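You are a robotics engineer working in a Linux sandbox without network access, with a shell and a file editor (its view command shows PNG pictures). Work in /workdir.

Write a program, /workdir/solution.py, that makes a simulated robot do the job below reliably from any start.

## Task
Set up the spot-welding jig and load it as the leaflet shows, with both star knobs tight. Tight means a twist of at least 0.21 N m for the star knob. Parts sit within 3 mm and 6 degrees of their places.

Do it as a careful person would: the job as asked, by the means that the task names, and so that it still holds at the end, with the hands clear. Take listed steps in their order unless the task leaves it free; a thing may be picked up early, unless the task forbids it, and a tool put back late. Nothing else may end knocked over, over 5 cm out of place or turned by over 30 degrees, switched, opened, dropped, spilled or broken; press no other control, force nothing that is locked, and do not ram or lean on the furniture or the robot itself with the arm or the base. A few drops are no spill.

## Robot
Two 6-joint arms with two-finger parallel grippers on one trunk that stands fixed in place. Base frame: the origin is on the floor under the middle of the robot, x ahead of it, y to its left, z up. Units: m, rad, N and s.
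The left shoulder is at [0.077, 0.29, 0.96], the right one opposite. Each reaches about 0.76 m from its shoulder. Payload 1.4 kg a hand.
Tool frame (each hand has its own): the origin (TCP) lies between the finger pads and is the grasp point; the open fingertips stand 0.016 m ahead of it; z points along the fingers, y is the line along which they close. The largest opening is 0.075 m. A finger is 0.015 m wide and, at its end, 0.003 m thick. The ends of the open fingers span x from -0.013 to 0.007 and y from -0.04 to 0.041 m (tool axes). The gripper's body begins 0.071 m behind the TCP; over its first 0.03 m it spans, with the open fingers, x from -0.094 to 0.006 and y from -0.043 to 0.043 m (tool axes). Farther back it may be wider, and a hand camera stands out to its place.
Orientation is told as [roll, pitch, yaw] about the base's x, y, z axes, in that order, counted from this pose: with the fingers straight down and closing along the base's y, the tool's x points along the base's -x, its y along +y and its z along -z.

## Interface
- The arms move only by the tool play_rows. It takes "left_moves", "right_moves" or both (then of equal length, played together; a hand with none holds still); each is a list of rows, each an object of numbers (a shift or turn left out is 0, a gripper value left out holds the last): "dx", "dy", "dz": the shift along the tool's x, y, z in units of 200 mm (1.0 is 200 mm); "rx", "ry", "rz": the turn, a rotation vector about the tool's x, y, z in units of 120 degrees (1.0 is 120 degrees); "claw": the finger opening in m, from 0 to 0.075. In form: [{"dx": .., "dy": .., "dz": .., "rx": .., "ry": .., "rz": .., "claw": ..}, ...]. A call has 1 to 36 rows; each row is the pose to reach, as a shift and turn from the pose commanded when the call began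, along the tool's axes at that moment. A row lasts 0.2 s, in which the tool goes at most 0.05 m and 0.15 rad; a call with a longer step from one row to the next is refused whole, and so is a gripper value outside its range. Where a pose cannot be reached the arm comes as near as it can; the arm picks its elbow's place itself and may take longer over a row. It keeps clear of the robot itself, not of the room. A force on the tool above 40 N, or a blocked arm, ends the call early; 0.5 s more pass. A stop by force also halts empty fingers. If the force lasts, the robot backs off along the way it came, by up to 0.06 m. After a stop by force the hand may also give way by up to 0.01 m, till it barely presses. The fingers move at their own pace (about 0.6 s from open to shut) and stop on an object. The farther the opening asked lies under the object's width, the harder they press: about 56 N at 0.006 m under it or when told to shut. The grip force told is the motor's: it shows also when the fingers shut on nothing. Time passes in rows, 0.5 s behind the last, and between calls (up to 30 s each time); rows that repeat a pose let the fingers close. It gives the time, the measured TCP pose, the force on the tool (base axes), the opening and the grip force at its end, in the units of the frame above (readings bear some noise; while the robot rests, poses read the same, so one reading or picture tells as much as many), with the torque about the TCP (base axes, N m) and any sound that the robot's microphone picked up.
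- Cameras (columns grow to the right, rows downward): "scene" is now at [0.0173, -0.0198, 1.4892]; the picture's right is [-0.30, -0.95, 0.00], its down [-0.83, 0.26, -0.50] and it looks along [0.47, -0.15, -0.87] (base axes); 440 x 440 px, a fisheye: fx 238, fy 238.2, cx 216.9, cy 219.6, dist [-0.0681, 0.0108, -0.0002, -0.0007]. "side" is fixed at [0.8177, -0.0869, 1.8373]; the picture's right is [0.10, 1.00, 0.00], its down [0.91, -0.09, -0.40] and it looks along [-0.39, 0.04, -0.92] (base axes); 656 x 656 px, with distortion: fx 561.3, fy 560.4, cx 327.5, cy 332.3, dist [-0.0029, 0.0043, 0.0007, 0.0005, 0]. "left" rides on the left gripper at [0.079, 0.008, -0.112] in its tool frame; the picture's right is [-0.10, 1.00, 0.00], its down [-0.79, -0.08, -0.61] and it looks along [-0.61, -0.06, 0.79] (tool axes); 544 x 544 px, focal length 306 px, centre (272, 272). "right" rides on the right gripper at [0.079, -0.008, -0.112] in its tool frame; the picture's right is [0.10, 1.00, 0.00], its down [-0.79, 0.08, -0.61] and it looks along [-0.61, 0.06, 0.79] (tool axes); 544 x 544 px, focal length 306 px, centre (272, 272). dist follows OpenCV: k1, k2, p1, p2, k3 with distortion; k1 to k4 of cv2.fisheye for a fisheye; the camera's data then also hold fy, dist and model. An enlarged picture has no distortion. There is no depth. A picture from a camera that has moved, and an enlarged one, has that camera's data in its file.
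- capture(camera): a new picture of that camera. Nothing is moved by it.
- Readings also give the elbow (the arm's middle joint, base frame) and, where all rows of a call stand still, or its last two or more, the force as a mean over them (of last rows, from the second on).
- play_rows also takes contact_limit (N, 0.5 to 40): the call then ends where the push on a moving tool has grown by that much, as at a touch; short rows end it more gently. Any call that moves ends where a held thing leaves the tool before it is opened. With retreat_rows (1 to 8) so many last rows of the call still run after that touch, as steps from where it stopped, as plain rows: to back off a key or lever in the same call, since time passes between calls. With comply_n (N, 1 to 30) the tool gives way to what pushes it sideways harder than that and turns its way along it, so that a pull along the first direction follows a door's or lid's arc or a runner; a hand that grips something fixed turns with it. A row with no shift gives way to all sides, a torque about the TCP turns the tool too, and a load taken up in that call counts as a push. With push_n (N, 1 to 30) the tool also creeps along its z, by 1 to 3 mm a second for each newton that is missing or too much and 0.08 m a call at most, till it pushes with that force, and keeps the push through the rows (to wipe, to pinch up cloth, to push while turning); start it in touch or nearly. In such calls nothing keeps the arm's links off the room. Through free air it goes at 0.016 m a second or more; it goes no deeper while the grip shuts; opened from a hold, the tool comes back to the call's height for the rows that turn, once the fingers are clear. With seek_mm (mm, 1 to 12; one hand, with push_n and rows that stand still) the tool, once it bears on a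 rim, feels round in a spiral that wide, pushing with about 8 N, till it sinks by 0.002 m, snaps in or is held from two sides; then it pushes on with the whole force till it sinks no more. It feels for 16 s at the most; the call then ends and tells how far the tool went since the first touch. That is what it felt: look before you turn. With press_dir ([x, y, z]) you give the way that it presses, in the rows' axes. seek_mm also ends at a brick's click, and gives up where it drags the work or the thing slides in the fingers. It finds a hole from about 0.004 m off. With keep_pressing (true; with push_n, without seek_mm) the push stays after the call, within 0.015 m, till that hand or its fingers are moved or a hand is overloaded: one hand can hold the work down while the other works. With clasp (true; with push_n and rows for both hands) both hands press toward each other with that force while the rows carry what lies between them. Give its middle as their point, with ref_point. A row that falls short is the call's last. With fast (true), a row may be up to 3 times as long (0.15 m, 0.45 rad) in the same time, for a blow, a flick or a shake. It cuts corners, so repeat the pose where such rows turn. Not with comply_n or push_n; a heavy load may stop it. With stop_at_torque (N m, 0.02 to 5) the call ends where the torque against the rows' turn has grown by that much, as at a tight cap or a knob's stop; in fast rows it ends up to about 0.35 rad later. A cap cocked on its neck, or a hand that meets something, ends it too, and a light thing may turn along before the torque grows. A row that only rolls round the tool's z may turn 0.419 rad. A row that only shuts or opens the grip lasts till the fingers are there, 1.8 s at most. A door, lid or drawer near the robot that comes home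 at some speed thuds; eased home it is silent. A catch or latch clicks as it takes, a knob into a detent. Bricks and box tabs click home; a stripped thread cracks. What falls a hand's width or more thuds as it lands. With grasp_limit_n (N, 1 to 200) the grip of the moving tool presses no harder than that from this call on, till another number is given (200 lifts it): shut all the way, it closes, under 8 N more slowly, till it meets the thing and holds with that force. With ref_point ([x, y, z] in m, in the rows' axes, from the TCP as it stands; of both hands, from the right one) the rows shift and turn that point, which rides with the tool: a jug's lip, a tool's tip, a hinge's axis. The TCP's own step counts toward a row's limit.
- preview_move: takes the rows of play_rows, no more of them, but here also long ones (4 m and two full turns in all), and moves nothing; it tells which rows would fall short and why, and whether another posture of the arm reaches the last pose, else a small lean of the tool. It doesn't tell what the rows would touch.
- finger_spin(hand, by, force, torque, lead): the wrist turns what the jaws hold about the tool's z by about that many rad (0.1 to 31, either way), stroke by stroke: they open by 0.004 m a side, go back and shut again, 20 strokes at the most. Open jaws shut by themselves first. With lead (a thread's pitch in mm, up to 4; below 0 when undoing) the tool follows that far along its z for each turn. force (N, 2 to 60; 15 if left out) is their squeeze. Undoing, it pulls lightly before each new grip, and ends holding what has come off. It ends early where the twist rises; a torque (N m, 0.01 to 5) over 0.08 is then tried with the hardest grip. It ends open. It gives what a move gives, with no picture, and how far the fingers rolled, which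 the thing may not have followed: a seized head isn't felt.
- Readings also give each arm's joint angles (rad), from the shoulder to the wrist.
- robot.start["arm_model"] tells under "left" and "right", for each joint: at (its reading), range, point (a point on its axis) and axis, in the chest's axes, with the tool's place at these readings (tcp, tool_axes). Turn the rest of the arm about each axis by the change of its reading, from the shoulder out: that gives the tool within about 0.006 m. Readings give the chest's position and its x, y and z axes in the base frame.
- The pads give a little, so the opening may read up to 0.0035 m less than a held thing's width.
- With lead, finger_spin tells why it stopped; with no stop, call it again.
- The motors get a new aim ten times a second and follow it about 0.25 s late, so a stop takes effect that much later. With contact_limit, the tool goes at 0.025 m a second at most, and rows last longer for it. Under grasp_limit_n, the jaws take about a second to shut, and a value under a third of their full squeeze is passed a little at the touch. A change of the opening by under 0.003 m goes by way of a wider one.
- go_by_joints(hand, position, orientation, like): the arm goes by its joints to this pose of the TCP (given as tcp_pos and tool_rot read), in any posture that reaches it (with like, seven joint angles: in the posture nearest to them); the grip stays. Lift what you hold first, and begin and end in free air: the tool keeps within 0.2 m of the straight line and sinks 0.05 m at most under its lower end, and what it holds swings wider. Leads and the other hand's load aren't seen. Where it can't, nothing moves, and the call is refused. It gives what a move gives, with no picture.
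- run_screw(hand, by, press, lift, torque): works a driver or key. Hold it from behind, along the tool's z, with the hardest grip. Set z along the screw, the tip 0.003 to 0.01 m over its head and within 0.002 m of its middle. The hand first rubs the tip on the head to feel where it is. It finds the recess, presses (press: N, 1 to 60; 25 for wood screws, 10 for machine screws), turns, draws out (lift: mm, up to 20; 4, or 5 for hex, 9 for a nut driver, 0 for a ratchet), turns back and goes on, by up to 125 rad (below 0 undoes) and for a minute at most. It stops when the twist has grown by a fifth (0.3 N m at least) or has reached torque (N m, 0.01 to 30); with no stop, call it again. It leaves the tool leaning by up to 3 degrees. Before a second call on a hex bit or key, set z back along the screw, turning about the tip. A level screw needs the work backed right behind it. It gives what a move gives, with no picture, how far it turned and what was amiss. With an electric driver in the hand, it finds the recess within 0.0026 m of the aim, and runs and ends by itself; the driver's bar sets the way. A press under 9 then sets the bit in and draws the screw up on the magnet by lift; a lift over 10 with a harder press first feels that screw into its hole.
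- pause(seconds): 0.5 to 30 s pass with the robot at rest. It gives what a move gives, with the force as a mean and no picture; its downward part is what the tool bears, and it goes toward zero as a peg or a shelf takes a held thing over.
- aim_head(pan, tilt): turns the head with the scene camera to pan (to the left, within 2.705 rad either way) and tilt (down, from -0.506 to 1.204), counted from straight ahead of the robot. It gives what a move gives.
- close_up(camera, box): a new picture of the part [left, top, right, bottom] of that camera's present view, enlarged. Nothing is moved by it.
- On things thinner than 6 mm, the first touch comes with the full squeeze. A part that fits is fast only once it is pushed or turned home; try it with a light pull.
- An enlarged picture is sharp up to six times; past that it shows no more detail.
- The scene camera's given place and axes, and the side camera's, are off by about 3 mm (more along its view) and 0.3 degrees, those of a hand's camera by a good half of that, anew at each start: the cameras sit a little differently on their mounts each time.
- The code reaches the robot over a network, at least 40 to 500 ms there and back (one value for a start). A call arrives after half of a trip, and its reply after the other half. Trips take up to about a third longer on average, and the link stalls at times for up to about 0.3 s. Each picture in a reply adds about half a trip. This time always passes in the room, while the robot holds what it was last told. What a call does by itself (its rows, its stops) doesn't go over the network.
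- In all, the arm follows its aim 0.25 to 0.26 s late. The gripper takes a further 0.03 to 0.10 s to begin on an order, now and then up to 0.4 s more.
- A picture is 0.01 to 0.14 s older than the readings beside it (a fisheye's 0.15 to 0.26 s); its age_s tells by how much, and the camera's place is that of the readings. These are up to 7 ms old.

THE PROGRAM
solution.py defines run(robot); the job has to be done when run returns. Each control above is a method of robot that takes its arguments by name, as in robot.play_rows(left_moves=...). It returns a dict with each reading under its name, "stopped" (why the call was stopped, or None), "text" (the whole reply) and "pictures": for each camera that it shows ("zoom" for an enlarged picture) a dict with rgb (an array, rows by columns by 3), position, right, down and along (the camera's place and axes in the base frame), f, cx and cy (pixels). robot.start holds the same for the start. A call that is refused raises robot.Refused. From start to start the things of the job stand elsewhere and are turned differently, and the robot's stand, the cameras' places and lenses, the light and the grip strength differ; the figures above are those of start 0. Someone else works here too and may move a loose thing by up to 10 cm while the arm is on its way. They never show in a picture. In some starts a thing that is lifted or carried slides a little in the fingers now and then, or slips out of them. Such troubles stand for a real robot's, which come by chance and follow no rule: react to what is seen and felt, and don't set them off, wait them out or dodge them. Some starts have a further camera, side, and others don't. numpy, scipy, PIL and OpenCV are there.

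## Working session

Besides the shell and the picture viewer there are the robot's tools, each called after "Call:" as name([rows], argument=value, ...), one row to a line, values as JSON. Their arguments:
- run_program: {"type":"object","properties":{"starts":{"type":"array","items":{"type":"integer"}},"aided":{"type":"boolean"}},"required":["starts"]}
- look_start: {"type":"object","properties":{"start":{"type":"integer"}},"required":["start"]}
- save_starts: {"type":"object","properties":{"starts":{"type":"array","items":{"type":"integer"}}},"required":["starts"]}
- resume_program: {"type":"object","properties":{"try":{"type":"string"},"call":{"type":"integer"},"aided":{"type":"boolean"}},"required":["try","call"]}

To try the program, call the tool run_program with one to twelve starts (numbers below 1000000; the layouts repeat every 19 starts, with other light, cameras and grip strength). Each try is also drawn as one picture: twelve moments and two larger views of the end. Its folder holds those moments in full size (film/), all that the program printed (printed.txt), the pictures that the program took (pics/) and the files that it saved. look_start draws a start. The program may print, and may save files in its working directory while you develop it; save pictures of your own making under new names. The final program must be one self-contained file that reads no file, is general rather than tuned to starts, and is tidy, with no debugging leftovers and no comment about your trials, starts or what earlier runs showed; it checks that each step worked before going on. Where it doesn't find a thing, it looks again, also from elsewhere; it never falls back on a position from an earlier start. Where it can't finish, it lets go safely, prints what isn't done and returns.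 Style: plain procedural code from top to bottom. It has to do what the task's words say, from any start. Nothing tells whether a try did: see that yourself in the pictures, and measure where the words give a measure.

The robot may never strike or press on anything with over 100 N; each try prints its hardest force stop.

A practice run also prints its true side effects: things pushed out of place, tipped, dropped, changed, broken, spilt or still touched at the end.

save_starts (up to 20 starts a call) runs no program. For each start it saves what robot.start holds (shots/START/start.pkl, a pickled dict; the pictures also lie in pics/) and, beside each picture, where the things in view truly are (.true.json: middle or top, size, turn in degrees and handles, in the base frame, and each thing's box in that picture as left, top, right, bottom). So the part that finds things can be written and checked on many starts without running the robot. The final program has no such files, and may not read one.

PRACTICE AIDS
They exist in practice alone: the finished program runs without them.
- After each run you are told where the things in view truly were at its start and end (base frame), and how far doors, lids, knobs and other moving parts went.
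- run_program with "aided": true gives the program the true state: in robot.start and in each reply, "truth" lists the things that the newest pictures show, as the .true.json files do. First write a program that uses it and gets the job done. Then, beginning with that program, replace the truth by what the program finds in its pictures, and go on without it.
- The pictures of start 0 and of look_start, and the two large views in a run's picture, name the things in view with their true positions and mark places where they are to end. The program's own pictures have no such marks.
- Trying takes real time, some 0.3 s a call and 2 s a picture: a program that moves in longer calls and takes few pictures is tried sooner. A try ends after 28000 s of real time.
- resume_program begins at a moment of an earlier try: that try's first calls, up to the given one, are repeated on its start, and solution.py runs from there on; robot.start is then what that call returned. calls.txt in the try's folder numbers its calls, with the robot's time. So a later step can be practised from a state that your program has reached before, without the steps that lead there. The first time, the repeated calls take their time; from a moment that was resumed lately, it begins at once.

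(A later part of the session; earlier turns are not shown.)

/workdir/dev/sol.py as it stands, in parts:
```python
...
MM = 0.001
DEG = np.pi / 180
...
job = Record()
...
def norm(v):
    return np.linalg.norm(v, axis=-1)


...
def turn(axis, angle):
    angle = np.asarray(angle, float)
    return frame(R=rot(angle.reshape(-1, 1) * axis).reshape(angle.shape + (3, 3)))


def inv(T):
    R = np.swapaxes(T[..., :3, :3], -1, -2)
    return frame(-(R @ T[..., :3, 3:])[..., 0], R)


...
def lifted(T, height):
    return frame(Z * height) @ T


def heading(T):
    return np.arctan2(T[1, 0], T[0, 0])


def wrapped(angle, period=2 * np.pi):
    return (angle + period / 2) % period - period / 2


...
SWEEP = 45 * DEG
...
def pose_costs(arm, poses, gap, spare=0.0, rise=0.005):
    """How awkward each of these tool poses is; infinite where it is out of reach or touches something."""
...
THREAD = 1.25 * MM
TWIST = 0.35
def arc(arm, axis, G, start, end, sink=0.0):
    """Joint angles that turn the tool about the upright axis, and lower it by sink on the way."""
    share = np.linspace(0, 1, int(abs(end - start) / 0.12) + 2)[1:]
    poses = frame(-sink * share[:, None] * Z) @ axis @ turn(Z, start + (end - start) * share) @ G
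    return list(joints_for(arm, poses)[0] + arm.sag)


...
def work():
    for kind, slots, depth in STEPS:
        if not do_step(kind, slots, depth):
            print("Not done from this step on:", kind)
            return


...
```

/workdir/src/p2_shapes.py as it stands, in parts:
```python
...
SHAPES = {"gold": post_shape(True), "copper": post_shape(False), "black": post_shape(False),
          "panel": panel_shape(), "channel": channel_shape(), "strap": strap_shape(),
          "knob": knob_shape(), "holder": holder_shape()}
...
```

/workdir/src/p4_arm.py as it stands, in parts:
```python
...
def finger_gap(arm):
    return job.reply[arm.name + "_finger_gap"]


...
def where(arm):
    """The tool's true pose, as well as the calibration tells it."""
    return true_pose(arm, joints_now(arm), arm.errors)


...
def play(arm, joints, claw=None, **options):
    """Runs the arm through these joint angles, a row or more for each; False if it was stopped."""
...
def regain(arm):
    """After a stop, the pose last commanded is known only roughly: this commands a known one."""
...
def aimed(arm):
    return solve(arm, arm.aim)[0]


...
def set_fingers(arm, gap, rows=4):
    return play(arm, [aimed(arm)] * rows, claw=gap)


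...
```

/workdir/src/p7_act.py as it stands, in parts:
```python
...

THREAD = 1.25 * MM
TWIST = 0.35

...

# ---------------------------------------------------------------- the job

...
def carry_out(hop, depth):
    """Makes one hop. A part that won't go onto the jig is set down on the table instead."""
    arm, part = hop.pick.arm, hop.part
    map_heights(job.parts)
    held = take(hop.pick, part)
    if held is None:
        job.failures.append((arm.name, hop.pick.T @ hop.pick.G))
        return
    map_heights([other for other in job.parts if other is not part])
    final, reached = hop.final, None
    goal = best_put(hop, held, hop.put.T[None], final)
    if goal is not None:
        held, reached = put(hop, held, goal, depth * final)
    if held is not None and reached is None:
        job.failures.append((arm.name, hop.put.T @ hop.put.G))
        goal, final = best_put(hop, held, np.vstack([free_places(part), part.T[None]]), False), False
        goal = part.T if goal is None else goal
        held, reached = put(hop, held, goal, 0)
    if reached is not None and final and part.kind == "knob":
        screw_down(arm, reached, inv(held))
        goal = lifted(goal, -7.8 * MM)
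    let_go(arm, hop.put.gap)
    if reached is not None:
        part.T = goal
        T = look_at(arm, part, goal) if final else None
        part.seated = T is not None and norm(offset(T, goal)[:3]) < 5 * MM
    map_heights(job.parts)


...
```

```bash
cd /workdir; cat dev/debug.py; cat dev/sm.sh; cat dev/rr.py; cat build.py mkres.py; ls dev runs
```

```text
import os as _os, time as _tm, pickle as _pk, traceback as _tb
np.set_printoptions(precision=2,suppress=True,linewidth=200)
_D=Record(n=0,pics=0,t0=_tm.time(),depth=0,k=0,fit=None,fits=[],calls=[])
_os.makedirs('dbg',exist_ok=True)
def _log(*a):
    with open('log.txt','a') as f: f.write('%4d %5.0f '%(_D.n,job.reply.get('time',0))+' '*_D.depth+' '.join(str(x) for x in a)+'\n')
def _mm(d): return (d*np.r_[[1000]*3,[57.3]*3][:len(d)]).round(1)
def _draw(view,items,tag,hidden=()):
    img=view.rgb[:,:,::-1].astype(np.uint8).copy(); sc=2 if view.size[0]<600 else 1
    img=cv2.resize(img,None,fx=sc,fy=sc,interpolation=cv2.INTER_CUBIC)
    for sh,T in items:
        e=outline(sh,T,view,hidden)
        for p in ((project(view,apply(T,e[:,:3]))+.5)*sc-.5 if len(e) else ()): cv2.circle(img,(int(p[0]*16),int(p[1]*16)),10,(0,255,0),-1,cv2.LINE_AA,4)
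    _D.k+=1; cv2.imwrite('dbg/%04d_%03d_%s.jpg'%(_D.n,_D.k,tag),img,[cv2.IMWRITE_JPEG_QUALITY,80])
def _wrap(name,after=None,before=None,nest=True):
    if name not in globals(): return
    f=globals()[name]
    def g(*a,**k):
        if before: before(*a,**k)
        _D.depth+=nest
        try: r=f(*a,**k)
        finally: _D.depth-=nest
        if after: after(r,*a,**k)
        return r
    globals()[name]=g
def _call(r,name,**k):
    _D.n+=1
    if name in('go_by_joints',) or 'push_n' in k: _log('NOTE',name,[l for l in r['text'].split('\n') if not l.startswith(('left_','right_','chest','head','time','left joints','right joints'))])
    if r.get('stopped'): _log('STOP',name,r['stopped'])
    tx=r.get('text',''); extra=[l for l in tx.split('\n') if any(w in l.lower() for w in('sound','heard','thud','click','crack','short','slip'))]
    if extra: _log('TEXT',' | '.join(extra)[:300])
    _D.calls.append((_D.n,name,k,{a:b for a,b in r.items() if a!='pictures'},{c:{a:b for a,b in p.items() if a!='rgb'} for c,p in r.get('pictures',{}).items()}))
_wrap('call',_call,nest=False)
def _pl(r,arm,j,claw=None,**k):
    if 'stop_at_torque' in k: _log('stroke',r,_mm(offset(reading(arm),forward(arm,j[-1]))),'z %.1f'%((where(arm)[2,3]-job.plate[2,3])*1000),[(t['centre'],t['yaw']) for t in job.reply.get('truth',[]) if 'knob' in t['name'] and norm(t['centre']-where(arm)[:3,3])<.04],'F',job.reply[arm.name+'_force'],'M',job.reply[arm.name+'_wrist_torque'],'gap %.1f'%(finger_gap(arm)*1000))
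_wrap('play',_pl,nest=False)
def _ref(r,items,T,views,pivot,sigma,start=None,hidden=(),**k): _D.fit=r; _D.fits=_D.fits[-20:]+[r]; _D.items=items; _D.hidden=hidden
_wrap('refine',_ref,nest=False)
def _fs(): return 'share %.2f n %d'%(_D.fit.share,_D.fit.count)
def _sj(r,arm,view,load=()):
    P=frame(view.tool[:3,3]); _log('jig',arm.name,None if r is None else _mm(offset(r@inv(job.plate)@P,P)),_fs())
    _draw(view,[(sh,_D.fit.T@p) for sh,p in _D.items],'jig',_D.hidden)
_wrap('sight_jig',_sj)
def _hv(r,arm): _D.hv=r
_wrap('hand_view',_hv,nest=False)
def _sh(T): return 'share %.2f n %d'%next(((f.share,f.count) for f in _D.fits[::-1] if f.T is T),(_D.fit.share,_D.fit.count))
def _bf(r,*a): _D.best=r
_wrap('best_fit',_bf,nest=False)
def _la(r,arm,part,T):
    _log('look',part.kind,None if r is None else _mm(offset(r,T)),_sh(r),'slack %.2f'%joints_for(arm,where(arm))[1]); _draw(_D.hv,[(part.shape,_D.fit.T if r is None else r)],'look',_D.hidden)
_wrap('look_at',_la)
def _ih(r,part,view,held,*a):
    _log('inhand',None if r is None else _mm(offset(r,held)),_sh(_D.best)); _draw(view,[(part.shape,_D.fit.T if r is None else _D.best)],'hand')
_wrap('in_hand',_ih)
_wrap('settle',lambda r,arm,T,*a:_log('settle',_mm(offset(where(arm),T)),'sag',(arm.sag*1000).round()))
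_wrap('press_home',lambda r,arm,T,*a:_log('home',r,_mm(offset(where(arm),T)),'F',job.reply[arm.name+'_force']))
_wrap('set_fingers',lambda r,arm,g,*a:_log('fingers',round(g*1000),'->',round(finger_gap(arm)*1000,1),job.reply[arm.name+'_finger_force']))
def _desc(c):
    T=c.T@c.G; return '%s %s yaw%d p%d s%d'%(c.arm.name,T[:3,3].round(3),round(np.arctan2(-T[0,1],T[1,1])/DEG),round(np.arctan2(-T[2,0],-T[2,2])/DEG),round(np.arcsin(T[2,1])/DEG))
def _co(hop,*a):
    _log('HOP',hop.part.kind,_desc(hop.pick),'->',_desc(hop.put),'final',hop.final,'cost %.1f'%hop.cost,'w %.0f'%(hop.pick.grasp.width*1000),'real %.0f'%(_tm.time()-_D.t0))
_wrap('carry_out',lambda r,hop,*a:_log('RESULT',hop.part.seated or not hop.final and 'staged'),_co)
def _ov(r): _D.view=r
_wrap('overview',_ov)
def _sv(r):
    _log('survey lack',lacking(),' '.join('%s%s%.2f'%(q.kind[:3],'_' if q.T[2,2]<.5 else ':',q.rating) for q in job.parts if not q.seated and q.rating<.9))
    _draw(_D.view,things(job.parts),'survey')
    st={k:v for k,v in vars(job).items() if k not in('robot','reply','heights','top','strange','parts','arms')}
    st['parts']=[{k:v for k,v in vars(q).items() if k!='shape'} for q in job.parts]; st['arms']=[dict(vars(a)) for a in job.arms]
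    st['top']=np.packbits(job.top); st['strange']=cv2.imencode('.png',(job.strange*500).astype(np.uint8))[1]
    _pk.dump(st,open('dbg/state_%04d.pkl'%_D.n,'wb'))
_wrap('survey',_sv)
_run=run
def run(robot):
    try: _run(robot)
    except Exception: _log(_tb.format_exc()); raise
    finally: _log('END real %.0f'%(_tm.time()-_D.t0)); _pk.dump(_D.calls,open('calls.pkl','wb'))
#!/bin/bash
# summary of a run's log: hops and anomalies
for s in "${@:2}"; do echo "== $s"; grep -E "HOP|STOP|TEXT|None share|False|END|Error|NOTE" runs/$(printf %03d $1)_start$s/log.txt | grep -v "stroke" | sed -e 's/; the commanded pose is now the measured one//; s/  */ /g; s/left/L/g; s/right/R/g; s/ s0//g; s/ real [0-9]*$//; s/play_rows stopped //' | cut -c1-150; done
import sys,time,pickle,glob,json,os; sys.path.insert(0,'/workdir/dev'); sys.path.insert(0,'/workdir')
from mont import mont
import sol
from sol import *
np.set_printoptions(precision=2,suppress=True,linewidth=170)
class Run:
    def __init__(s,run,start):
        s.dir=glob.glob(f'/workdir/runs/{run:03d}_start{start}')[0]; s.calls=pickle.load(open(s.dir+'/calls.pkl','rb'))
        files=sorted((f for f in glob.glob(s.dir+'/pics/*.png') if not os.path.basename(f).startswith('000')),key=lambda f:int(os.path.basename(f).split('_')[0]))
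        s.file={}; it=iter(files)
        for n,name,k,r,p in s.calls:
            if name in('capture','close_up'): s.file[n]=next(it)
        s.by={c[0]:c for c in s.calls}
    def pic(s,n):
        p=dict(list(s.by[n][4].values())[0]); p['rgb']=cv2.imread(s.file[n])[:,:,::-1].copy(); return p
    def states(s): return sorted(int(f[-8:-4]) for f in glob.glob(s.dir+'/dbg/state_*.pkl'))
    def state(s,n):
        st=pickle.load(open(s.dir+'/dbg/state_%04d.pkl'%n,'rb')); vars(job).update(st)
        job.parts=[Record(**q,shape=SHAPES[q['kind']]) for q in st['parts']]; job.arms=[Record(**a) for a in st['arms']]
        job.top=np.unpackbits(st['top'])[:500000].reshape(500,1000); job.strange=cv2.imdecode(st['strange'],0).astype(np.float32)/500
        job.reply=[c[3] for c in s.calls if c[0]<=n and 'left_tcp_pos' in c[3]][-1]; vars(job).setdefault('failures',[]); map_heights(job.parts)
    def overview(s,n):
        n=max(c[0] for c in s.calls if c[0]<=n and c[1]=='close_up' and c[2]['camera']=='scene')
        t=[s.pic(i) for i in range(n-3,n+1)]; return make_view(stitched(t),getattr(job,'levelling',np.eye(4))@camera_pose(t[0]))
    def hand(s,n):
        arm=[a for a in job.arms if a.name==s.by[n][2]['camera']][0]; job.reply=[c[3] for c in s.calls if c[0]<=n and 'left_tcp_pos' in c[3]][-1]
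        job.robot=Record(capture=lambda camera:{'pictures':{camera:s.pic(n)}}); return arm,hand_view(arm)
def draw(view,items,scale=2,img=None,hidden=(),col=(0,255,0)):
    if img is None: img=cv2.resize(view.rgb[:,:,::-1].astype(np.uint8),None,fx=scale,fy=scale,interpolation=cv2.INTER_CUBIC)
    for sh,T in items:
        e=outline(sh,T,view,hidden)
        if len(e):
            for p in (project(view,apply(T,e[:,:3]))+.5)*scale-.5: cv2.circle(img,(int(p[0]*16),int(p[1]*16)),8,col,-1,cv2.LINE_AA,4)
    return img
def desc(c):
    T=c.T@c.G; return '%s %s yaw%d p%d s%d'%(c.arm.name,T[:3,3].round(3),round(np.arctan2(-T[0,1],T[1,1])/DEG),round(np.arctan2(-T[2,0],-T[2,2])/DEG),round(np.arcsin(T[2,1])/DEG))
import sys,glob
src=''.join(open(f).read() for f in sorted(glob.glob('/workdir/src/p*.py')))
extra=''.join(open(f).read() for f in sys.argv[1:])
open('/workdir/solution.py','w').write(src.rstrip('\n')+'\n'+extra)
open('/workdir/dev/sol.py','w').write(src)
# python3 mkres.py RUN START STATE [extra.py]: solution.py that goes on from a saved survey state (dev only)
import sys,base64,pickle,subprocess,json
run,start,n=map(int,sys.argv[1:4]); d=f'/workdir/runs/{run:03d}_start{start}'
st=pickle.load(open(d+'/dbg/state_%04d.pkl'%n,'rb')); calls=pickle.load(open(d+'/calls.pkl','rb'))
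st['reply']={k:v for k,v in [c[3] for c in calls if c[0]<=n and 'left_tcp_pos' in c[3]][-1].items() if k!='truth'}
if 'lens' not in st: st['lens']=json.load(open(d+'/pics/000_scene.json'))
open('/workdir/dev/_res.py','w').write('''
def _restore(robot):
    import base64
    st=_pk.loads(base64.b64decode(%r)); vars(job).update(st); job.robot=robot; _D.n=%d
    job.parts=[Record(**q,shape=SHAPES[q['kind']]) for q in st['parts']]; job.arms=[Record(**a) for a in st['arms']]
    job.top=np.unpackbits(st['top'])[:500000].reshape(500,1000); job.strange=cv2.imdecode(st['strange'],0).astype(np.float32)/500
    vars(job).setdefault('failures',[]); [vars(a).setdefault('astray',False) for a in job.arms]; map_heights(job.parts)
def _run(robot):
    _restore(robot); _main()
def _main(): work()
'''%(base64.b64encode(pickle.dumps(st)),n))
subprocess.run(['python3','/workdir/build.py','/workdir/dev/debug.py','/workdir/dev/_res.py']+sys.argv[4:])
dev:
_res.py
base0.py
cal1.pkl
cal1.py
cal2.py
cases.py
col.pkl
dbg.py
debug.py
dims.py
eng.py
exp1.py
exp2.py
exp3.py
fr1.py
kin0.py
lg.py
m1.py
only.py
plates.pkl
plot.py
proxy.py
res.pkl
room.py
rr.py
shp.py
sight.pkl
sm.sh
sol.py
t1.py
t10.py
t11.py
t12.py
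t13.py
t14.py
t15.py
t2.py
t3.py
t4.py
t5.py
t6.py
t7.py
t8.py
t9.py
tt.py
util.py

runs:
002_start0
003_start5
004_start0
004_start3
004_start8
005_start3
005_start8
006_start3
007_start1
007_start10
007_start11
007_start14
007_start17
007_start18
007_start2
007_start4
007_start5
007_start6
007_start7
007_start9
008_start1
008_start2
009_start3
009_start9
010_start0
010_start1
010_start13
010_start2
010_start4
010_start9
011_start2
012_start2
013_start13
```

View /workdir/start0/pics/000_side.png

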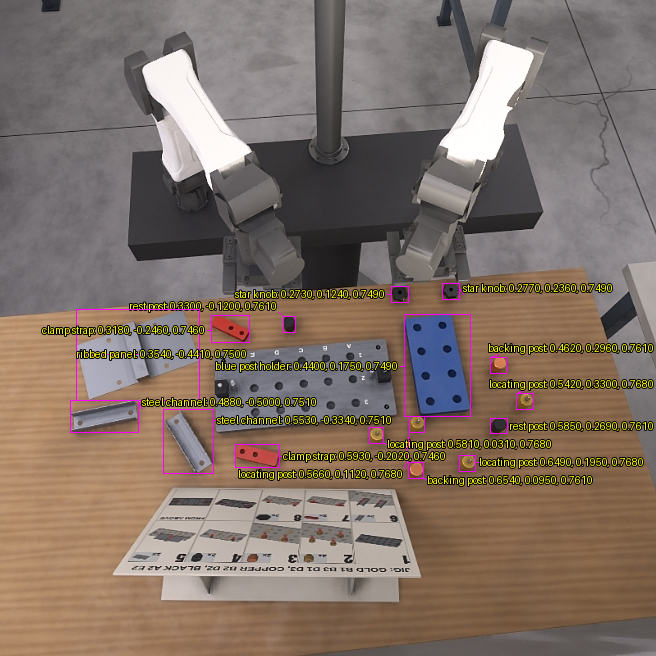

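```bash
cd /workdir; grep -E "stroke|HOP|RESULT|home|STOP" runs/013_start13/log.txt | cut -c1-210 | head -64 | awk 'NR<=3 || (NR>=12 && NR<=20) || NR>=38'
```

```text
 384   890 HOP knob left [0.28 0.62 0.77] yaw135 p0 s0 -> left [0.46 0.34 0.83] yaw60 p0 s0 final True cost 2.0 w 31 real 971
 397   924  home True [ 0.3 -0.7  0.7 -0.3 -0.1  0. ] F [0.6, 0.4, 2.6]
 398   929  stroke True [-0.3  0.1  4.1 -0.6 -0.1  0.5] z 71.7 [([0.46, 0.336, 0.816], -174.0)] F [3.9, -0.3, 1.7] M [-0.11, 0.09, 0.07] gap 32.5
 425  1059  stroke True [-0.3  1.   0.2 -0.2  0.2  0.8] z 62.3 [([0.46, 0.336, 0.81], 12.0)] F [3.5, 0.2, -0.1] M [0.11, -0.22, 0.07] gap 32.6
 428  1074  stroke True [-0.2 -0.2  0.5 -0.3  0.1  0.4] z 62.0 [([0.46, 0.336, 0.809], -168.0)] F [4.1, -0.2, 0.9] M [0.03, 0.37, 0.06] gap 32.8
 431  1090  stroke True [-0.8  0.3  0.  -0.1  0.1  0.3] z 60.9 [([0.46, 0.336, 0.809], 14.0)] F [0.1, 0.6, -0.7] M [0.07, 0.3, 0.1] gap 33.0
 434  1102  STOP play_rows stopped in row 12 (left hand): the torque grew by the amount asked; the commanded pose is now the measured one
 434  1102  stroke False [ -0.1  -1.7   0.3  -4.3   1.  108.9] z 60.8 [([0.46, 0.336, 0.808], -57.0)] F [0.4, -0.5, 0.3] M [-0.09, -0.07, 0.02] gap 33.2
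 438  1107 RESULT False
 444  1116 HOP knob left [0.49 0.7  0.77] yaw25 p34 s0 -> left [0.45 0.34 0.83] yaw15 p34 s0 final True cost 4.2 w 31 real 1309
 459  1172  home False [10.4  4.3  8.5 -1.6 -6.5 -1.3] F [-6.2, -2.8, 13.4]
 469  1205  home False [ 9.6  4.   8.3 -1.  -8.8 -1.3] F [-5.1, -1.4, 12.5]
 617  1642  home False [ 1.4  1.2  9.1 -2.1  0.2 -0.3] F [-5.0, -1.3, 10.0]
 627  1675  home False [ 1.6  2.5  9.3 -2.3  0.4 -0.1] F [-4.7, -1.8, 10.2]
 634  1691  home True [-1.8  0.8 -0.5  0.2  0.3  0.3] F [0.4, 1.5, 4.0]
 637  1696 RESULT False
 643  1706 HOP knob left [0.31 0.08 0.77] yaw-31 p10 s0 -> left [0.46 0.07 0.83] yaw15 p10 s0 final True cost 2.3 w 31 real 3031
 656  1741  home True [-0.3 -0.6 -0.3  0.  -0.2  0. ] F [0.5, 1.0, 3.7]
 657  1745  stroke True [ 0.   1.2  2.5  0.  -0.4  0.6] z 72.3 [([0.46, 0.064, 0.816], -32.0)] F [0.3, 0.8, -0.1] M [-0.12, -0.41, 0.09] gap 32.5
 660  1760  stroke True [ 1.9  4.8  0.1  1.1 -0.8  0.7] z 69.5 [([0.46, 0.064, 0.815], 149.0)] F [-3.9, 3.2, -0.1] M [-0.05, -0.43, 0.08] gap 32.3
 663  1775  stroke True [ 2.3  4.8  0.9  1.  -0.7  0.6] z 69.7 [([0.46, 0.064, 0.814], -30.0)] F [-0.7, 0.6, -0.4] M [-0.08, -0.34, 0.11] gap 32.3
 666  1790  stroke True [ 2.1  4.7  0.9  1.  -0.8  0.8] z 69.1 [([0.46, 0.064, 0.814], 150.0)] F [-0.7, -0.1, 0.3] M [0.04, -0.18, 0.07] gap 32.6
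 669  1805  stroke True [ 2.5  5.2  1.3  1.  -0.8  0.5] z 68.8 [([0.46, 0.064, 0.813], -30.0)] F [-2.7, 1.6, 0.4] M [0.07, -0.14, 0.08] gap 32.7
 672  1819  stroke True [ 2.1  4.7  1.9  0.9 -0.9  0.6] z 68.7 [([0.46, 0.064, 0.813], 151.0)] F [-1.5, 1.9, -0.6] M [0.05, -0.1, 0.07] gap 32.8
 675  1834  stroke True [ 2.5  4.7  2.4  1.1 -0.8  0.7] z 68.7 [([0.46, 0.064, 0.812], -29.0)] F [-2.7, 2.5, 0.0] M [-0.26, -0.49, 0.09] gap 32.5
 678  1848  stroke True [ 2.3  5.2  1.   1.1 -0.7  0.8] z 66.7 [([0.46, 0.064, 0.811], 151.0)] F [-2.9, 1.4, 0.0] M [0.07, -0.12, 0.08] gap 32.6
 681  1863  stroke True [ 1.6  3.5 -0.1  0.9 -0.5  0.6] z 64.9 [([0.46, 0.064, 0.811], -29.0)] F [0.0, 1.0, 0.1] M [-0.21, -0.49, 0.08] gap 33.0
 684  1878  stroke True [ 2.4  4.7  0.4  1.3 -0.7  0.8] z 64.8 [([0.46, 0.064, 0.81], 151.0)] F [0.1, 0.9, -0.8] M [-0.34, -0.61, 0.07] gap 32.7
 687  1893  stroke True [ 1.5  4.4 -1.2  1.3 -0.4  0.5] z 62.6 [([0.46, 0.064, 0.809], -29.0)] F [-6.3, 5.1, 0.6] M [-0.37, -0.72, 0.07] gap 32.8
 690  1907  stroke True [ 1.5  4.4 -0.7  1.1 -0.6  0.5] z 62.5 [([0.46, 0.064, 0.809], 151.0)] F [-3.0, 3.4, 0.1] M [-0.32, -0.67, 0.07] gap 32.8
 693  1920  STOP play_rows stopped in row 14 (left hand): the torque grew by the amount asked; the commanded pose is now the measured one
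 693  1920  stroke False [-4.6  2.   2.5 -0.2  3.4 95. ] z 64.8 [([0.46, 0.064, 0.809], 66.0)] F [1.0, -0.6, 0.3] M [-0.18, 0.26, -0.15] gap 32.4
 697  1926 RESULT False
 704  1937 HOP knob left [0.46 0.07 0.82] yaw48 p10 s0 -> left [0.46 0.07 0.83] yaw15 p10 s0 final True cost 2.6 w 31 real 3294
 719  1977  home True [-0.  -0.8 -8.   0.1  0.6  0.6] F [2.5, -1.7, -7.1]
 720  1978  STOP play_rows stopped in row 2 (left hand): the torque grew by the amount asked; the commanded pose is now the measured one
 720  1978  stroke False [  0.2   1.1 -30.1  -3.6   8.  137.5] z 65.8 [([0.46, 0.064, 0.808], 43.0)] F [-1.0, 1.9, -0.1] M [-0.56, -0.3, -0.22] gap 32.6
 724  1983 RESULT True
```

```bash
cd /workdir; cat > dev/exp4.py <<'EOF'

class _Done(Exception): pass
def _knob(arm): return [(t['centre'][2],t['yaw']) for t in job.reply.get('truth',[]) if 'knob' in t['name'] and norm(t['centre']-where(arm)[:3,3])<.04]
def screw_down(arm, axis, G):
    gap = 48 * MM
    angles = np.arange(-180, 181, 5) * DEG
    free = np.isfinite(pose_costs(arm, axis @ turn(Z, angles) @ G, gap, 0.01))
    high = angles[36 + np.r_[free[36:], False].argmin() - 1]
    low = angles[36 - np.r_[free[36::-1], False].argmin() + 1]
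    stroke = np.clip((high - low + 0.01) // (60 * DEG), 1, 3) * 60 * DEG
    end = min((high + low - stroke) / 2, -SWEEP)
    start, sink = 0, THREAD * stroke / (2 * np.pi)
    for i in range(int(12 * MM / sink)):
        regain(arm)
        if i==12: break
        if not play(arm, arc(arm, lifted(axis, -2 * MM), G, start, end, sink), stop_at_torque=TWIST):
            return True
        axis, start = lifted(axis, -sink), end + stroke
        path = arc(arm, axis, G, end, start)
        play(arm, [aimed(arm)] * 3 + path + path[-1:], gap)
        set_fingers(arm, 0, 1)
    a=start
    for k in range(44):
        d=(20 if k<2 else 3.5)*DEG
        play(arm, arc(arm, lifted(axis, -2 * MM), G, a, a-d)); a-=d
        print('cmd %.1f read %.1f'%((a-start)/DEG, wrapped(heading(where(arm)@inv(G))-heading(axis)-start)/DEG), _knob(arm), job.reply[arm.name+'_wrist_torque'],'gap %.1f'%(finger_gap(arm)*1000), [l for l in job.reply['text'].split('\n') if 'sound' in l or 'crack' in l])
    raise _Done
def _main():
    try: work()
    except _Done: pass
EOF
python3 mkres.py 10 13 384 dev/exp4.py
```

```text
(no output)
```

Call:
resume_program(try="runs/010_start13", call=384, aided=true)

```text
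start 13: the program ran to its end; ended at 1140 s after 93 calls; force stops 0; side effects: jg knob1 is still touched; picture: runs/014_start13/film.png
truly, at the start (base frame, m): locating post middle [0.317, 0.21, 0.768], turned -39.0 degrees; locating post middle [0.339, 0.653, 0.768], turned 22.0 degrees; locating post middle [0.315, 0.289, 0.768], turned -180.0 degrees; locating post middle [0.578, 0.599, 0.768], turned -72.0 degrees; rest post middle [0.283, 0.482, 0.761], turned 107.0 degrees; rest post middle [0.58, 0.472, 0.761], turned 116.0 degrees; backing post middle [0.519, 0.576, 0.761], turned -96.0 degrees; backing post middle [0.524, 0.393, 0.761], turned 69.0 degrees; ribbed panel middle [0.388, -0.245, 0.75], turned 110.0 degrees; steel channel middle [0.657, -0.002, 0.751], turned 82.0 degrees; clamp strap middle [0.326, 0.353, 0.746], turned -24.0 degrees; steel channel middle [0.619, -0.177, 0.751], turned 166.0 degrees; clamp strap middle [0.303, 0.109, 0.746], turned -17.0 degrees; star knob middle [0.502, 0.704, 0.749], turned -126.0 degrees; star knob middle [0.284, 0.617, 0.749], turned 43.0 degrees; blue post holder middle [0.44, 0.475, 0.749], turned -90.0 degrees
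truly, at the end (base frame, m): locating post middle [0.41, 0.15, 0.772], turned 81.0 degrees; locating post middle [0.51, 0.25, 0.772], turned -37.0 degrees; locating post middle [0.41, 0.25, 0.772], turned 76.0 degrees; locating post middle [0.51, 0.15, 0.772], turned -116.0 degrees; ribbed panel middle [0.46, 0.199, 0.796], turned 90.0 degrees; steel channel middle [0.46, 0.25, 0.798], turned 90.0 degrees; clamp strap middle [0.46, 0.333, 0.793], turned 90.0 degrees; steel channel middle [0.459, 0.15, 0.799], turned 90.0 degrees; clamp strap middle [0.46, 0.067, 0.794], turned -90.0 degrees; star knob middle [0.502, 0.704, 0.749], turned -126.0 degrees; star knob middle [0.46, 0.336, 0.808], turned -105.0 degrees; blue post holder middle [0.44, 0.475, 0.749], turned -90.0 degrees; leaflet middle [0.766, 0.313, 0.873], turned -74.0 degrees
-68.0 read -64.8 [(0.808, -57.0)] [0.25, -0.05, 0.44] gap 32.9 []
cmd -71.5 read -67.7 [(0.808, -60.0)] [0.16, 0.28, 0.53] gap 32.9 []
cmd -75.0 read -71.2 [(0.808, -63.0)] [0.17, 0.24, 0.54] gap 32.9 []
cmd -78.5 read -74.1 [(0.808, -66.0)] [0.04, -0.17, 0.62] gap 32.9 []
cmd -82.0 read -77.1 [(0.808, -69.0)] [0.29, 0.29, 0.66] gap 32.9 []
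cmd -85.5 read -80.4 [(0.808, -72.0)] [0.39, 0.33, 0.72] gap 32.9 []
cmd -89.0 read -83.6 [(0.808, -75.0)] [0.22, 0.0, 0.81] gap 32.9 []
cmd -92.5 read -86.7 [(0.808, -78.0)] [0.32, 0.08, 0.93] gap 32.9 []
cmd -96.0 read -89.8 [(0.808, -81.0)] [-0.03, 0.08, 0.92] gap 32.9 []
cmd -99.5 read -92.7 [(0.808, -84.0)] [0.06, 0.18, 0.86] gap 32.9 []
cmd -103.0 read -95.6 [(0.808, -87.0)] [0.1, 0.08, 1.08] gap 32.9 []
cmd -106.5 read -99.0 [(0.808, -90.0)] [-0.05, 0.25, 1.11] gap 32.9 []
cmd -110.0 read -101.9 [(0.808, -93.0)] [0.14, -0.03, 1.15] gap 32.9 []
cmd -113.5 read -105.2 [(0.808, -96.0)] [0.04, 0.1, 1.21] gap 32.9 []
cmd -117.0 read -108.2 [(0.808, -99.0)] [0.22, 0.04, 1.29] gap 32.9 []
cmd -120.5 read -112.1 [(0.808, -101.0)] [0.18, 0.03, 1.15] gap 33.2 []
cmd -124.0 read -116.3 [(0.808, -101.0)] [0.29, -0.05, 1.12] gap 33.4 []
cmd -127.5 read -121.4 [(0.808, -101.0)] [0.39, -0.04, 0.98] gap 33.4 []
cmd -131.0 read -124.7 [(0.808, -101.0)] [0.18, -0.12, 0.86] gap 33.4 []
cmd -134.5 read -129.6 [(0.808, -102.0)] [0.28, -0.16, 0.77] gap 33.1 []
cmd -138.0 read -134.3 [(0.808, -102.0)] [0.31, -0.21, 0.45] gap 32.7 []
cmd -141.5 read -137.0 [(0.808, -102.0)] [-0.08, 0.01, 0.72] gap 32.7 []
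cmd -145.0 read -139.0 [(0.808, -102.0)] [-0.01, 0.23, 0.81] gap 32.7 []
cmd -148.5 read -141.2 [(0.808, -102.0)] [-0.19, -0.09, 1.17] gap 32.8 []
cmd -152.0 read -144.0 [(0.808, -103.0)] [0.19, -0.2, 1.24] gap 33.3 []
cmd -155.5 read -148.2 [(0.808, -103.0)] [0.01, -0.04, 1.01] gap 33.5 []
cmd -159.0 read -152.7 [(0.808, -103.0)] [-0.16, 0.21, 0.94] gap 33.4 []
cmd -162.5 read -157.2 [(0.808, -103.0)] [0.04, -0.19, 0.79] gap 33.4 []
cmd -166.0 read -160.7 [(0.808, -104.0)] [0.11, -0.25, 0.73] gap 33.0 []
cmd -169.5 read -166.2 [(0.808, -104.0)] [-0.28, 0.51, 0.43] gap 32.8 []
cmd -173.0 read -168.9 [(0.808, -104.0)] [-0.06, -0.12, 0.61] gap 32.6 []
cmd -176.5 read -171.0 [(0.808, -104.0)] [-0.2, 0.32, 0.94] gap 32.8 []
cmd -180.0 read -173.0 [(0.808, -104.0)] [-0.08, 0.44, 1.14] gap 32.9 []
cmd -183.5 read -176.4 [(0.808, -105.0)] [-0.05, -0.02, 1.23] gap 32.9 []
cmd -187.0 read 179.8 [(0.808, -105.0)] [-0.04, -0.2, 1.05] gap 33.4 []
```

```bash
cd /workdir; head -12 runs/014_start13/printed.txt; grep -c . runs/014_start13/log.txt; grep -i -E "crack|sound|TEXT" runs/014_start13/log.txt | head
```

```text
cmd -20.0 read -19.5 [(0.809, -11.0)] [0.07, -0.16, 0.1] gap 32.9 []
cmd -40.0 read -38.8 [(0.809, -31.0)] [0.13, 0.4, 0.11] gap 32.9 []
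cmd -43.5 read -42.2 [(0.809, -34.0)] [0.11, 0.23, 0.08] gap 32.9 []
cmd -47.0 read -45.3 [(0.809, -37.0)] [0.08, 0.15, 0.12] gap 32.9 []
cmd -50.5 read -48.8 [(0.809, -41.0)] [0.05, -0.09, 0.2] gap 32.9 []
cmd -54.0 read -52.0 [(0.809, -44.0)] [0.15, 0.17, 0.25] gap 32.9 []
cmd -57.5 read -54.9 [(0.809, -47.0)] [0.25, 0.37, 0.27] gap 32.9 []
cmd -61.0 read -57.9 [(0.809, -50.0)] [0.34, 0.5, 0.4] gap 32.9 []
cmd -64.5 read -61.3 [(0.809, -53.0)] [0.23, 0.36, 0.4] gap 32.9 []
cmd -68.0 read -64.8 [(0.808, -57.0)] [0.25, -0.05, 0.44] gap 32.9 []
cmd -71.5 read -67.7 [(0.808, -60.0)] [0.16, 0.28, 0.53] gap 32.9 []
cmd -75.0 read -71.2 [(0.808, -63.0)] [0.17, 0.24, 0.54] gap 32.9 []
35
```

```bash
cd /workdir; for d in runs/008* runs/009* runs/010* runs/013*; do echo "$d hops $(grep -c HOP $d/log.txt) $(tail -1 $d/log.txt)"; grep -n -B6 -A1 "left the tool" $d/log.txt | cut -c1-170; done; ls runs/010_start13; head -c 600 runs/010_start13/calls.txt
```

```text
runs/008_start1 hops  
runs/008_start2 hops  
runs/009_start3 hops 4  201   213 END real 432
46-  86   172 survey lack ['strap'] cop:0.80
47-  86   172 HOP gold left [0.61 0.29 0.77] yaw0 p27 s0 -> left [ 0.51 -0.05  0.77] yaw-45 p27 s0 goal 0 cost 2.9 w 25 real 220
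48-  88   180  look gold [ 2.7 -0.5 -0.3 -0.   0.2  0. ] share 0.95 n 124
49-  90   186  settle [ 1.4  0.2  2.7 -0.2 -0.5 -0. ] sag [-1.  3. -2.  3.  2.  0.]
50-  91   188  fingers 0 -> 23.9 58.5
51-  93   190  inhand [ 2.5 -0.7  1.2 -0.2  0.9  0.1] share 0.98 n 94 gap 23.9
52:  94   194  STOP play_rows stopped in row 16 (left hand): the held thing left the tool; the commanded pose is now the measured one
53-  96   201  settle [ 2.2  0.5  2.2  0.1 -0.3 -0. ] sag [-4.  1.  4.  1. -4.  3.]
runs/009_start9 hops 4  110   224 END real 296
runs/010_start0 hops 16  410   882 END real 932
230- 403   868  home False [ 0.8  0.7  3.7  0.  -0.1  0. ] F [-0.5, 0.0, 4.4]
231- 404   870  settle [-1.9  0.2 -2.8  0.   0.4  0. ] sag [-1.  2. -8.  5. -3. -1.]
232- 405   870  inhand [-0.2  0.1  0.2 -0.1 -0.2 -0. ] share 0.79 n 154 gap 32.4
233- 405   870  jig right [ 0.8  0.3  0.4 -0.1  0.3  0.1] share 0.89 n 218
234- 408   877   settle [ 0.9 -0.1  1.9 -0.  -0.1 -0.2] sag [-1.  3. -2.  2.  1.  0.]
235- 409   879  home True [-1.4 -0.6  0.9 -0.2  0.4 -0.1] F [0.5, 0.1, 4.0]
236: 410   882  STOP play_rows stopped in row 14 (right hand): the held thing left the tool; the commanded pose is now the measured one
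237- 410   882 Traceback (most recent call last):
runs/010_start1 hops 4  241   390 END real 541
runs/010_start13 hops 18  559  1129 END real 1276
144- 248   523 RESULT True
145- 253   528 survey lack [] 
146- 253   528 HOP channel right [ 0.61 -0.22  0.77] yaw76 p34 s0 -> right [0.41 0.15 0.81] yaw0 p34 s0 goal 0 cost 5.5 w 35 real 564
147- 256   566  look channel [ 1.1  1.3  0.5  0.2  0.2 -0.3] share 0.97 n 176
148- 258   572  fingers 0 -> 34.6 58.7
149- 260   574  inhand [18.7  0.8 26.3 -0.1 -0.4 -1.1] share 0.95 n 122 gap 0.0
150: 261   576  STOP play_rows stopped in row 1 (right hand): the held thing left the tool; the commanded pose is now the measured one
151- 263   578  fingers 48 -> 47.9 0.0
runs/010_start2 hops 25  330   836 END real 885
runs/010_start4 hops 5  301   588 END real 718
runs/010_start9 hops 4  243   353 END real 486
runs/013_start13 hops 7  743  1994 END real 3436
calls.pkl
calls.txt
dbg
film
film.png
log.txt
pics
printed.txt
solution.py
1 1.2 s aim_head
2 4.3 s play_rows
3 9.1 s play_rows
4 9.2 s close_up
5 9.5 s close_up
6 9.8 s close_up
7 10.1 s close_up
8 11.6 s close_up
9 11.9 s close_up
10 12.2 s close_up
11 12.4 s close_up
12 25.4 s play_rows
13 25.6 s capture
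14 29.8 s play_rows
15 30.0 s capture
16 33.7 s play_rows
17 33.9 s capture
18 39.2 s play_rows
19 39.4 s capture
20 47.5 s play_rows
21 47.7 s capture
22 52.2 s play_rows
23 52.4 s capture
24 56.3 s play_rows
25 58.1 s play_rows
26 60.6 s play_rows
27 60.8 s capture
28 65.7 s play_rows
29 67.8 s play_rows
30 67.9 s capture
31 70.2 s play_rows
32 72.5 s play_rowsgrep: runs/008_start1/log.txt: No such file or directory
tail: cannot open 'runs/008_start1/log.txt' for reading: No such file or directory
grep: runs/008_start1/log.txt: No such file or directory
grep: runs/008_start2/log.txt: No such file or directory
tail: cannot open 'runs/008_start2/log.txt' for reading: No such file or directory
grep: runs/008_start2/log.txt: No such file or directory
```

```bash
cd /workdir; python3 - <<'EOF'
import re
p='src/p7_act.py'; s=open(p).read()
a=s.index('def screw_down('); b=s.index('# ---------------------------------------------------------------- the job')
s=s[:a]+'''def screw_down(arm, axis, G):
    """Turns the gripped knob down its stud, stroke by stroke, till the twist stops a fresh grip at once.

    Gives the knob's pose and whether it is tight.
    """
    gap, lobe = 48 * MM, 60 * DEG
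    angles = np.arange(-180, 181, 5) * DEG
    free = np.isfinite(pose_costs(arm, axis @ turn(Z, angles) @ G, gap, 0.01))
    high = max(angles[36 + np.r_[free[36:], False].argmin() - 1], SWEEP)
    low = min(angles[36 - np.r_[free[36::-1], False].argmin() + 1], -SWEEP)
    stroke = np.clip((high - low + 0.01) // lobe, 1, 3) * lobe
    end = min((high + low - stroke) / 2, -SWEEP)
    at, stops, lowest = 0, 0, axis[2, 3] - 11 * MM
    while axis[2, 3] > lowest and stops < 5 and abs(finger_gap(arm) - SHAPES["knob"].width) < 5 * MM:
        regain(arm)
        path = arc(arm, lifted(axis, -2 * MM), G, at, end, THREAD * (at - end))
        stopped = not play(arm, path, stop_at_torque=TWIST)
        turned = np.pi / 2 + wrapped(heading(axis) + at - heading(where(arm) @ inv(G)) - np.pi / 2) if stopped else at - end
        axis, at = lifted(axis, -THREAD * turned), at - turned
        if stops and turned < 25 * DEG and "torque" in str(job.reply["stopped"]):
            return axis @ turn(Z, at), True
        stops += stopped
        set_fingers(arm, gap, 3)
        regain(arm)
        start = at + max((end + stroke + 0.01 - at) // lobe, 0) * lobe
        path = arc(arm, axis, G, at, start)
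        play(arm, path + path[-1:])
        set_fingers(arm, 0, 1)
        at = start
    return axis @ turn(Z, at), False


'''+s[b:]
s=s.replace("THREAD = 1.25 * MM\nTWIST = 0.35","THREAD = 1.25 * MM / (2 * np.pi)\nTWIST = 0.4")
s=s.replace('''        screw_down(arm, reached, inv(held))
        goal = lifted(goal, -7.8 * MM)
''','''        knob, part.tight = screw_down(arm, reached, inv(held))
        goal = goal @ inv(reached) @ knob
''')
open(p,'w').write(s)
EOF
python3 build.py dev/debug.py; python3 -c "import solution"
```

```text
(no output)
```

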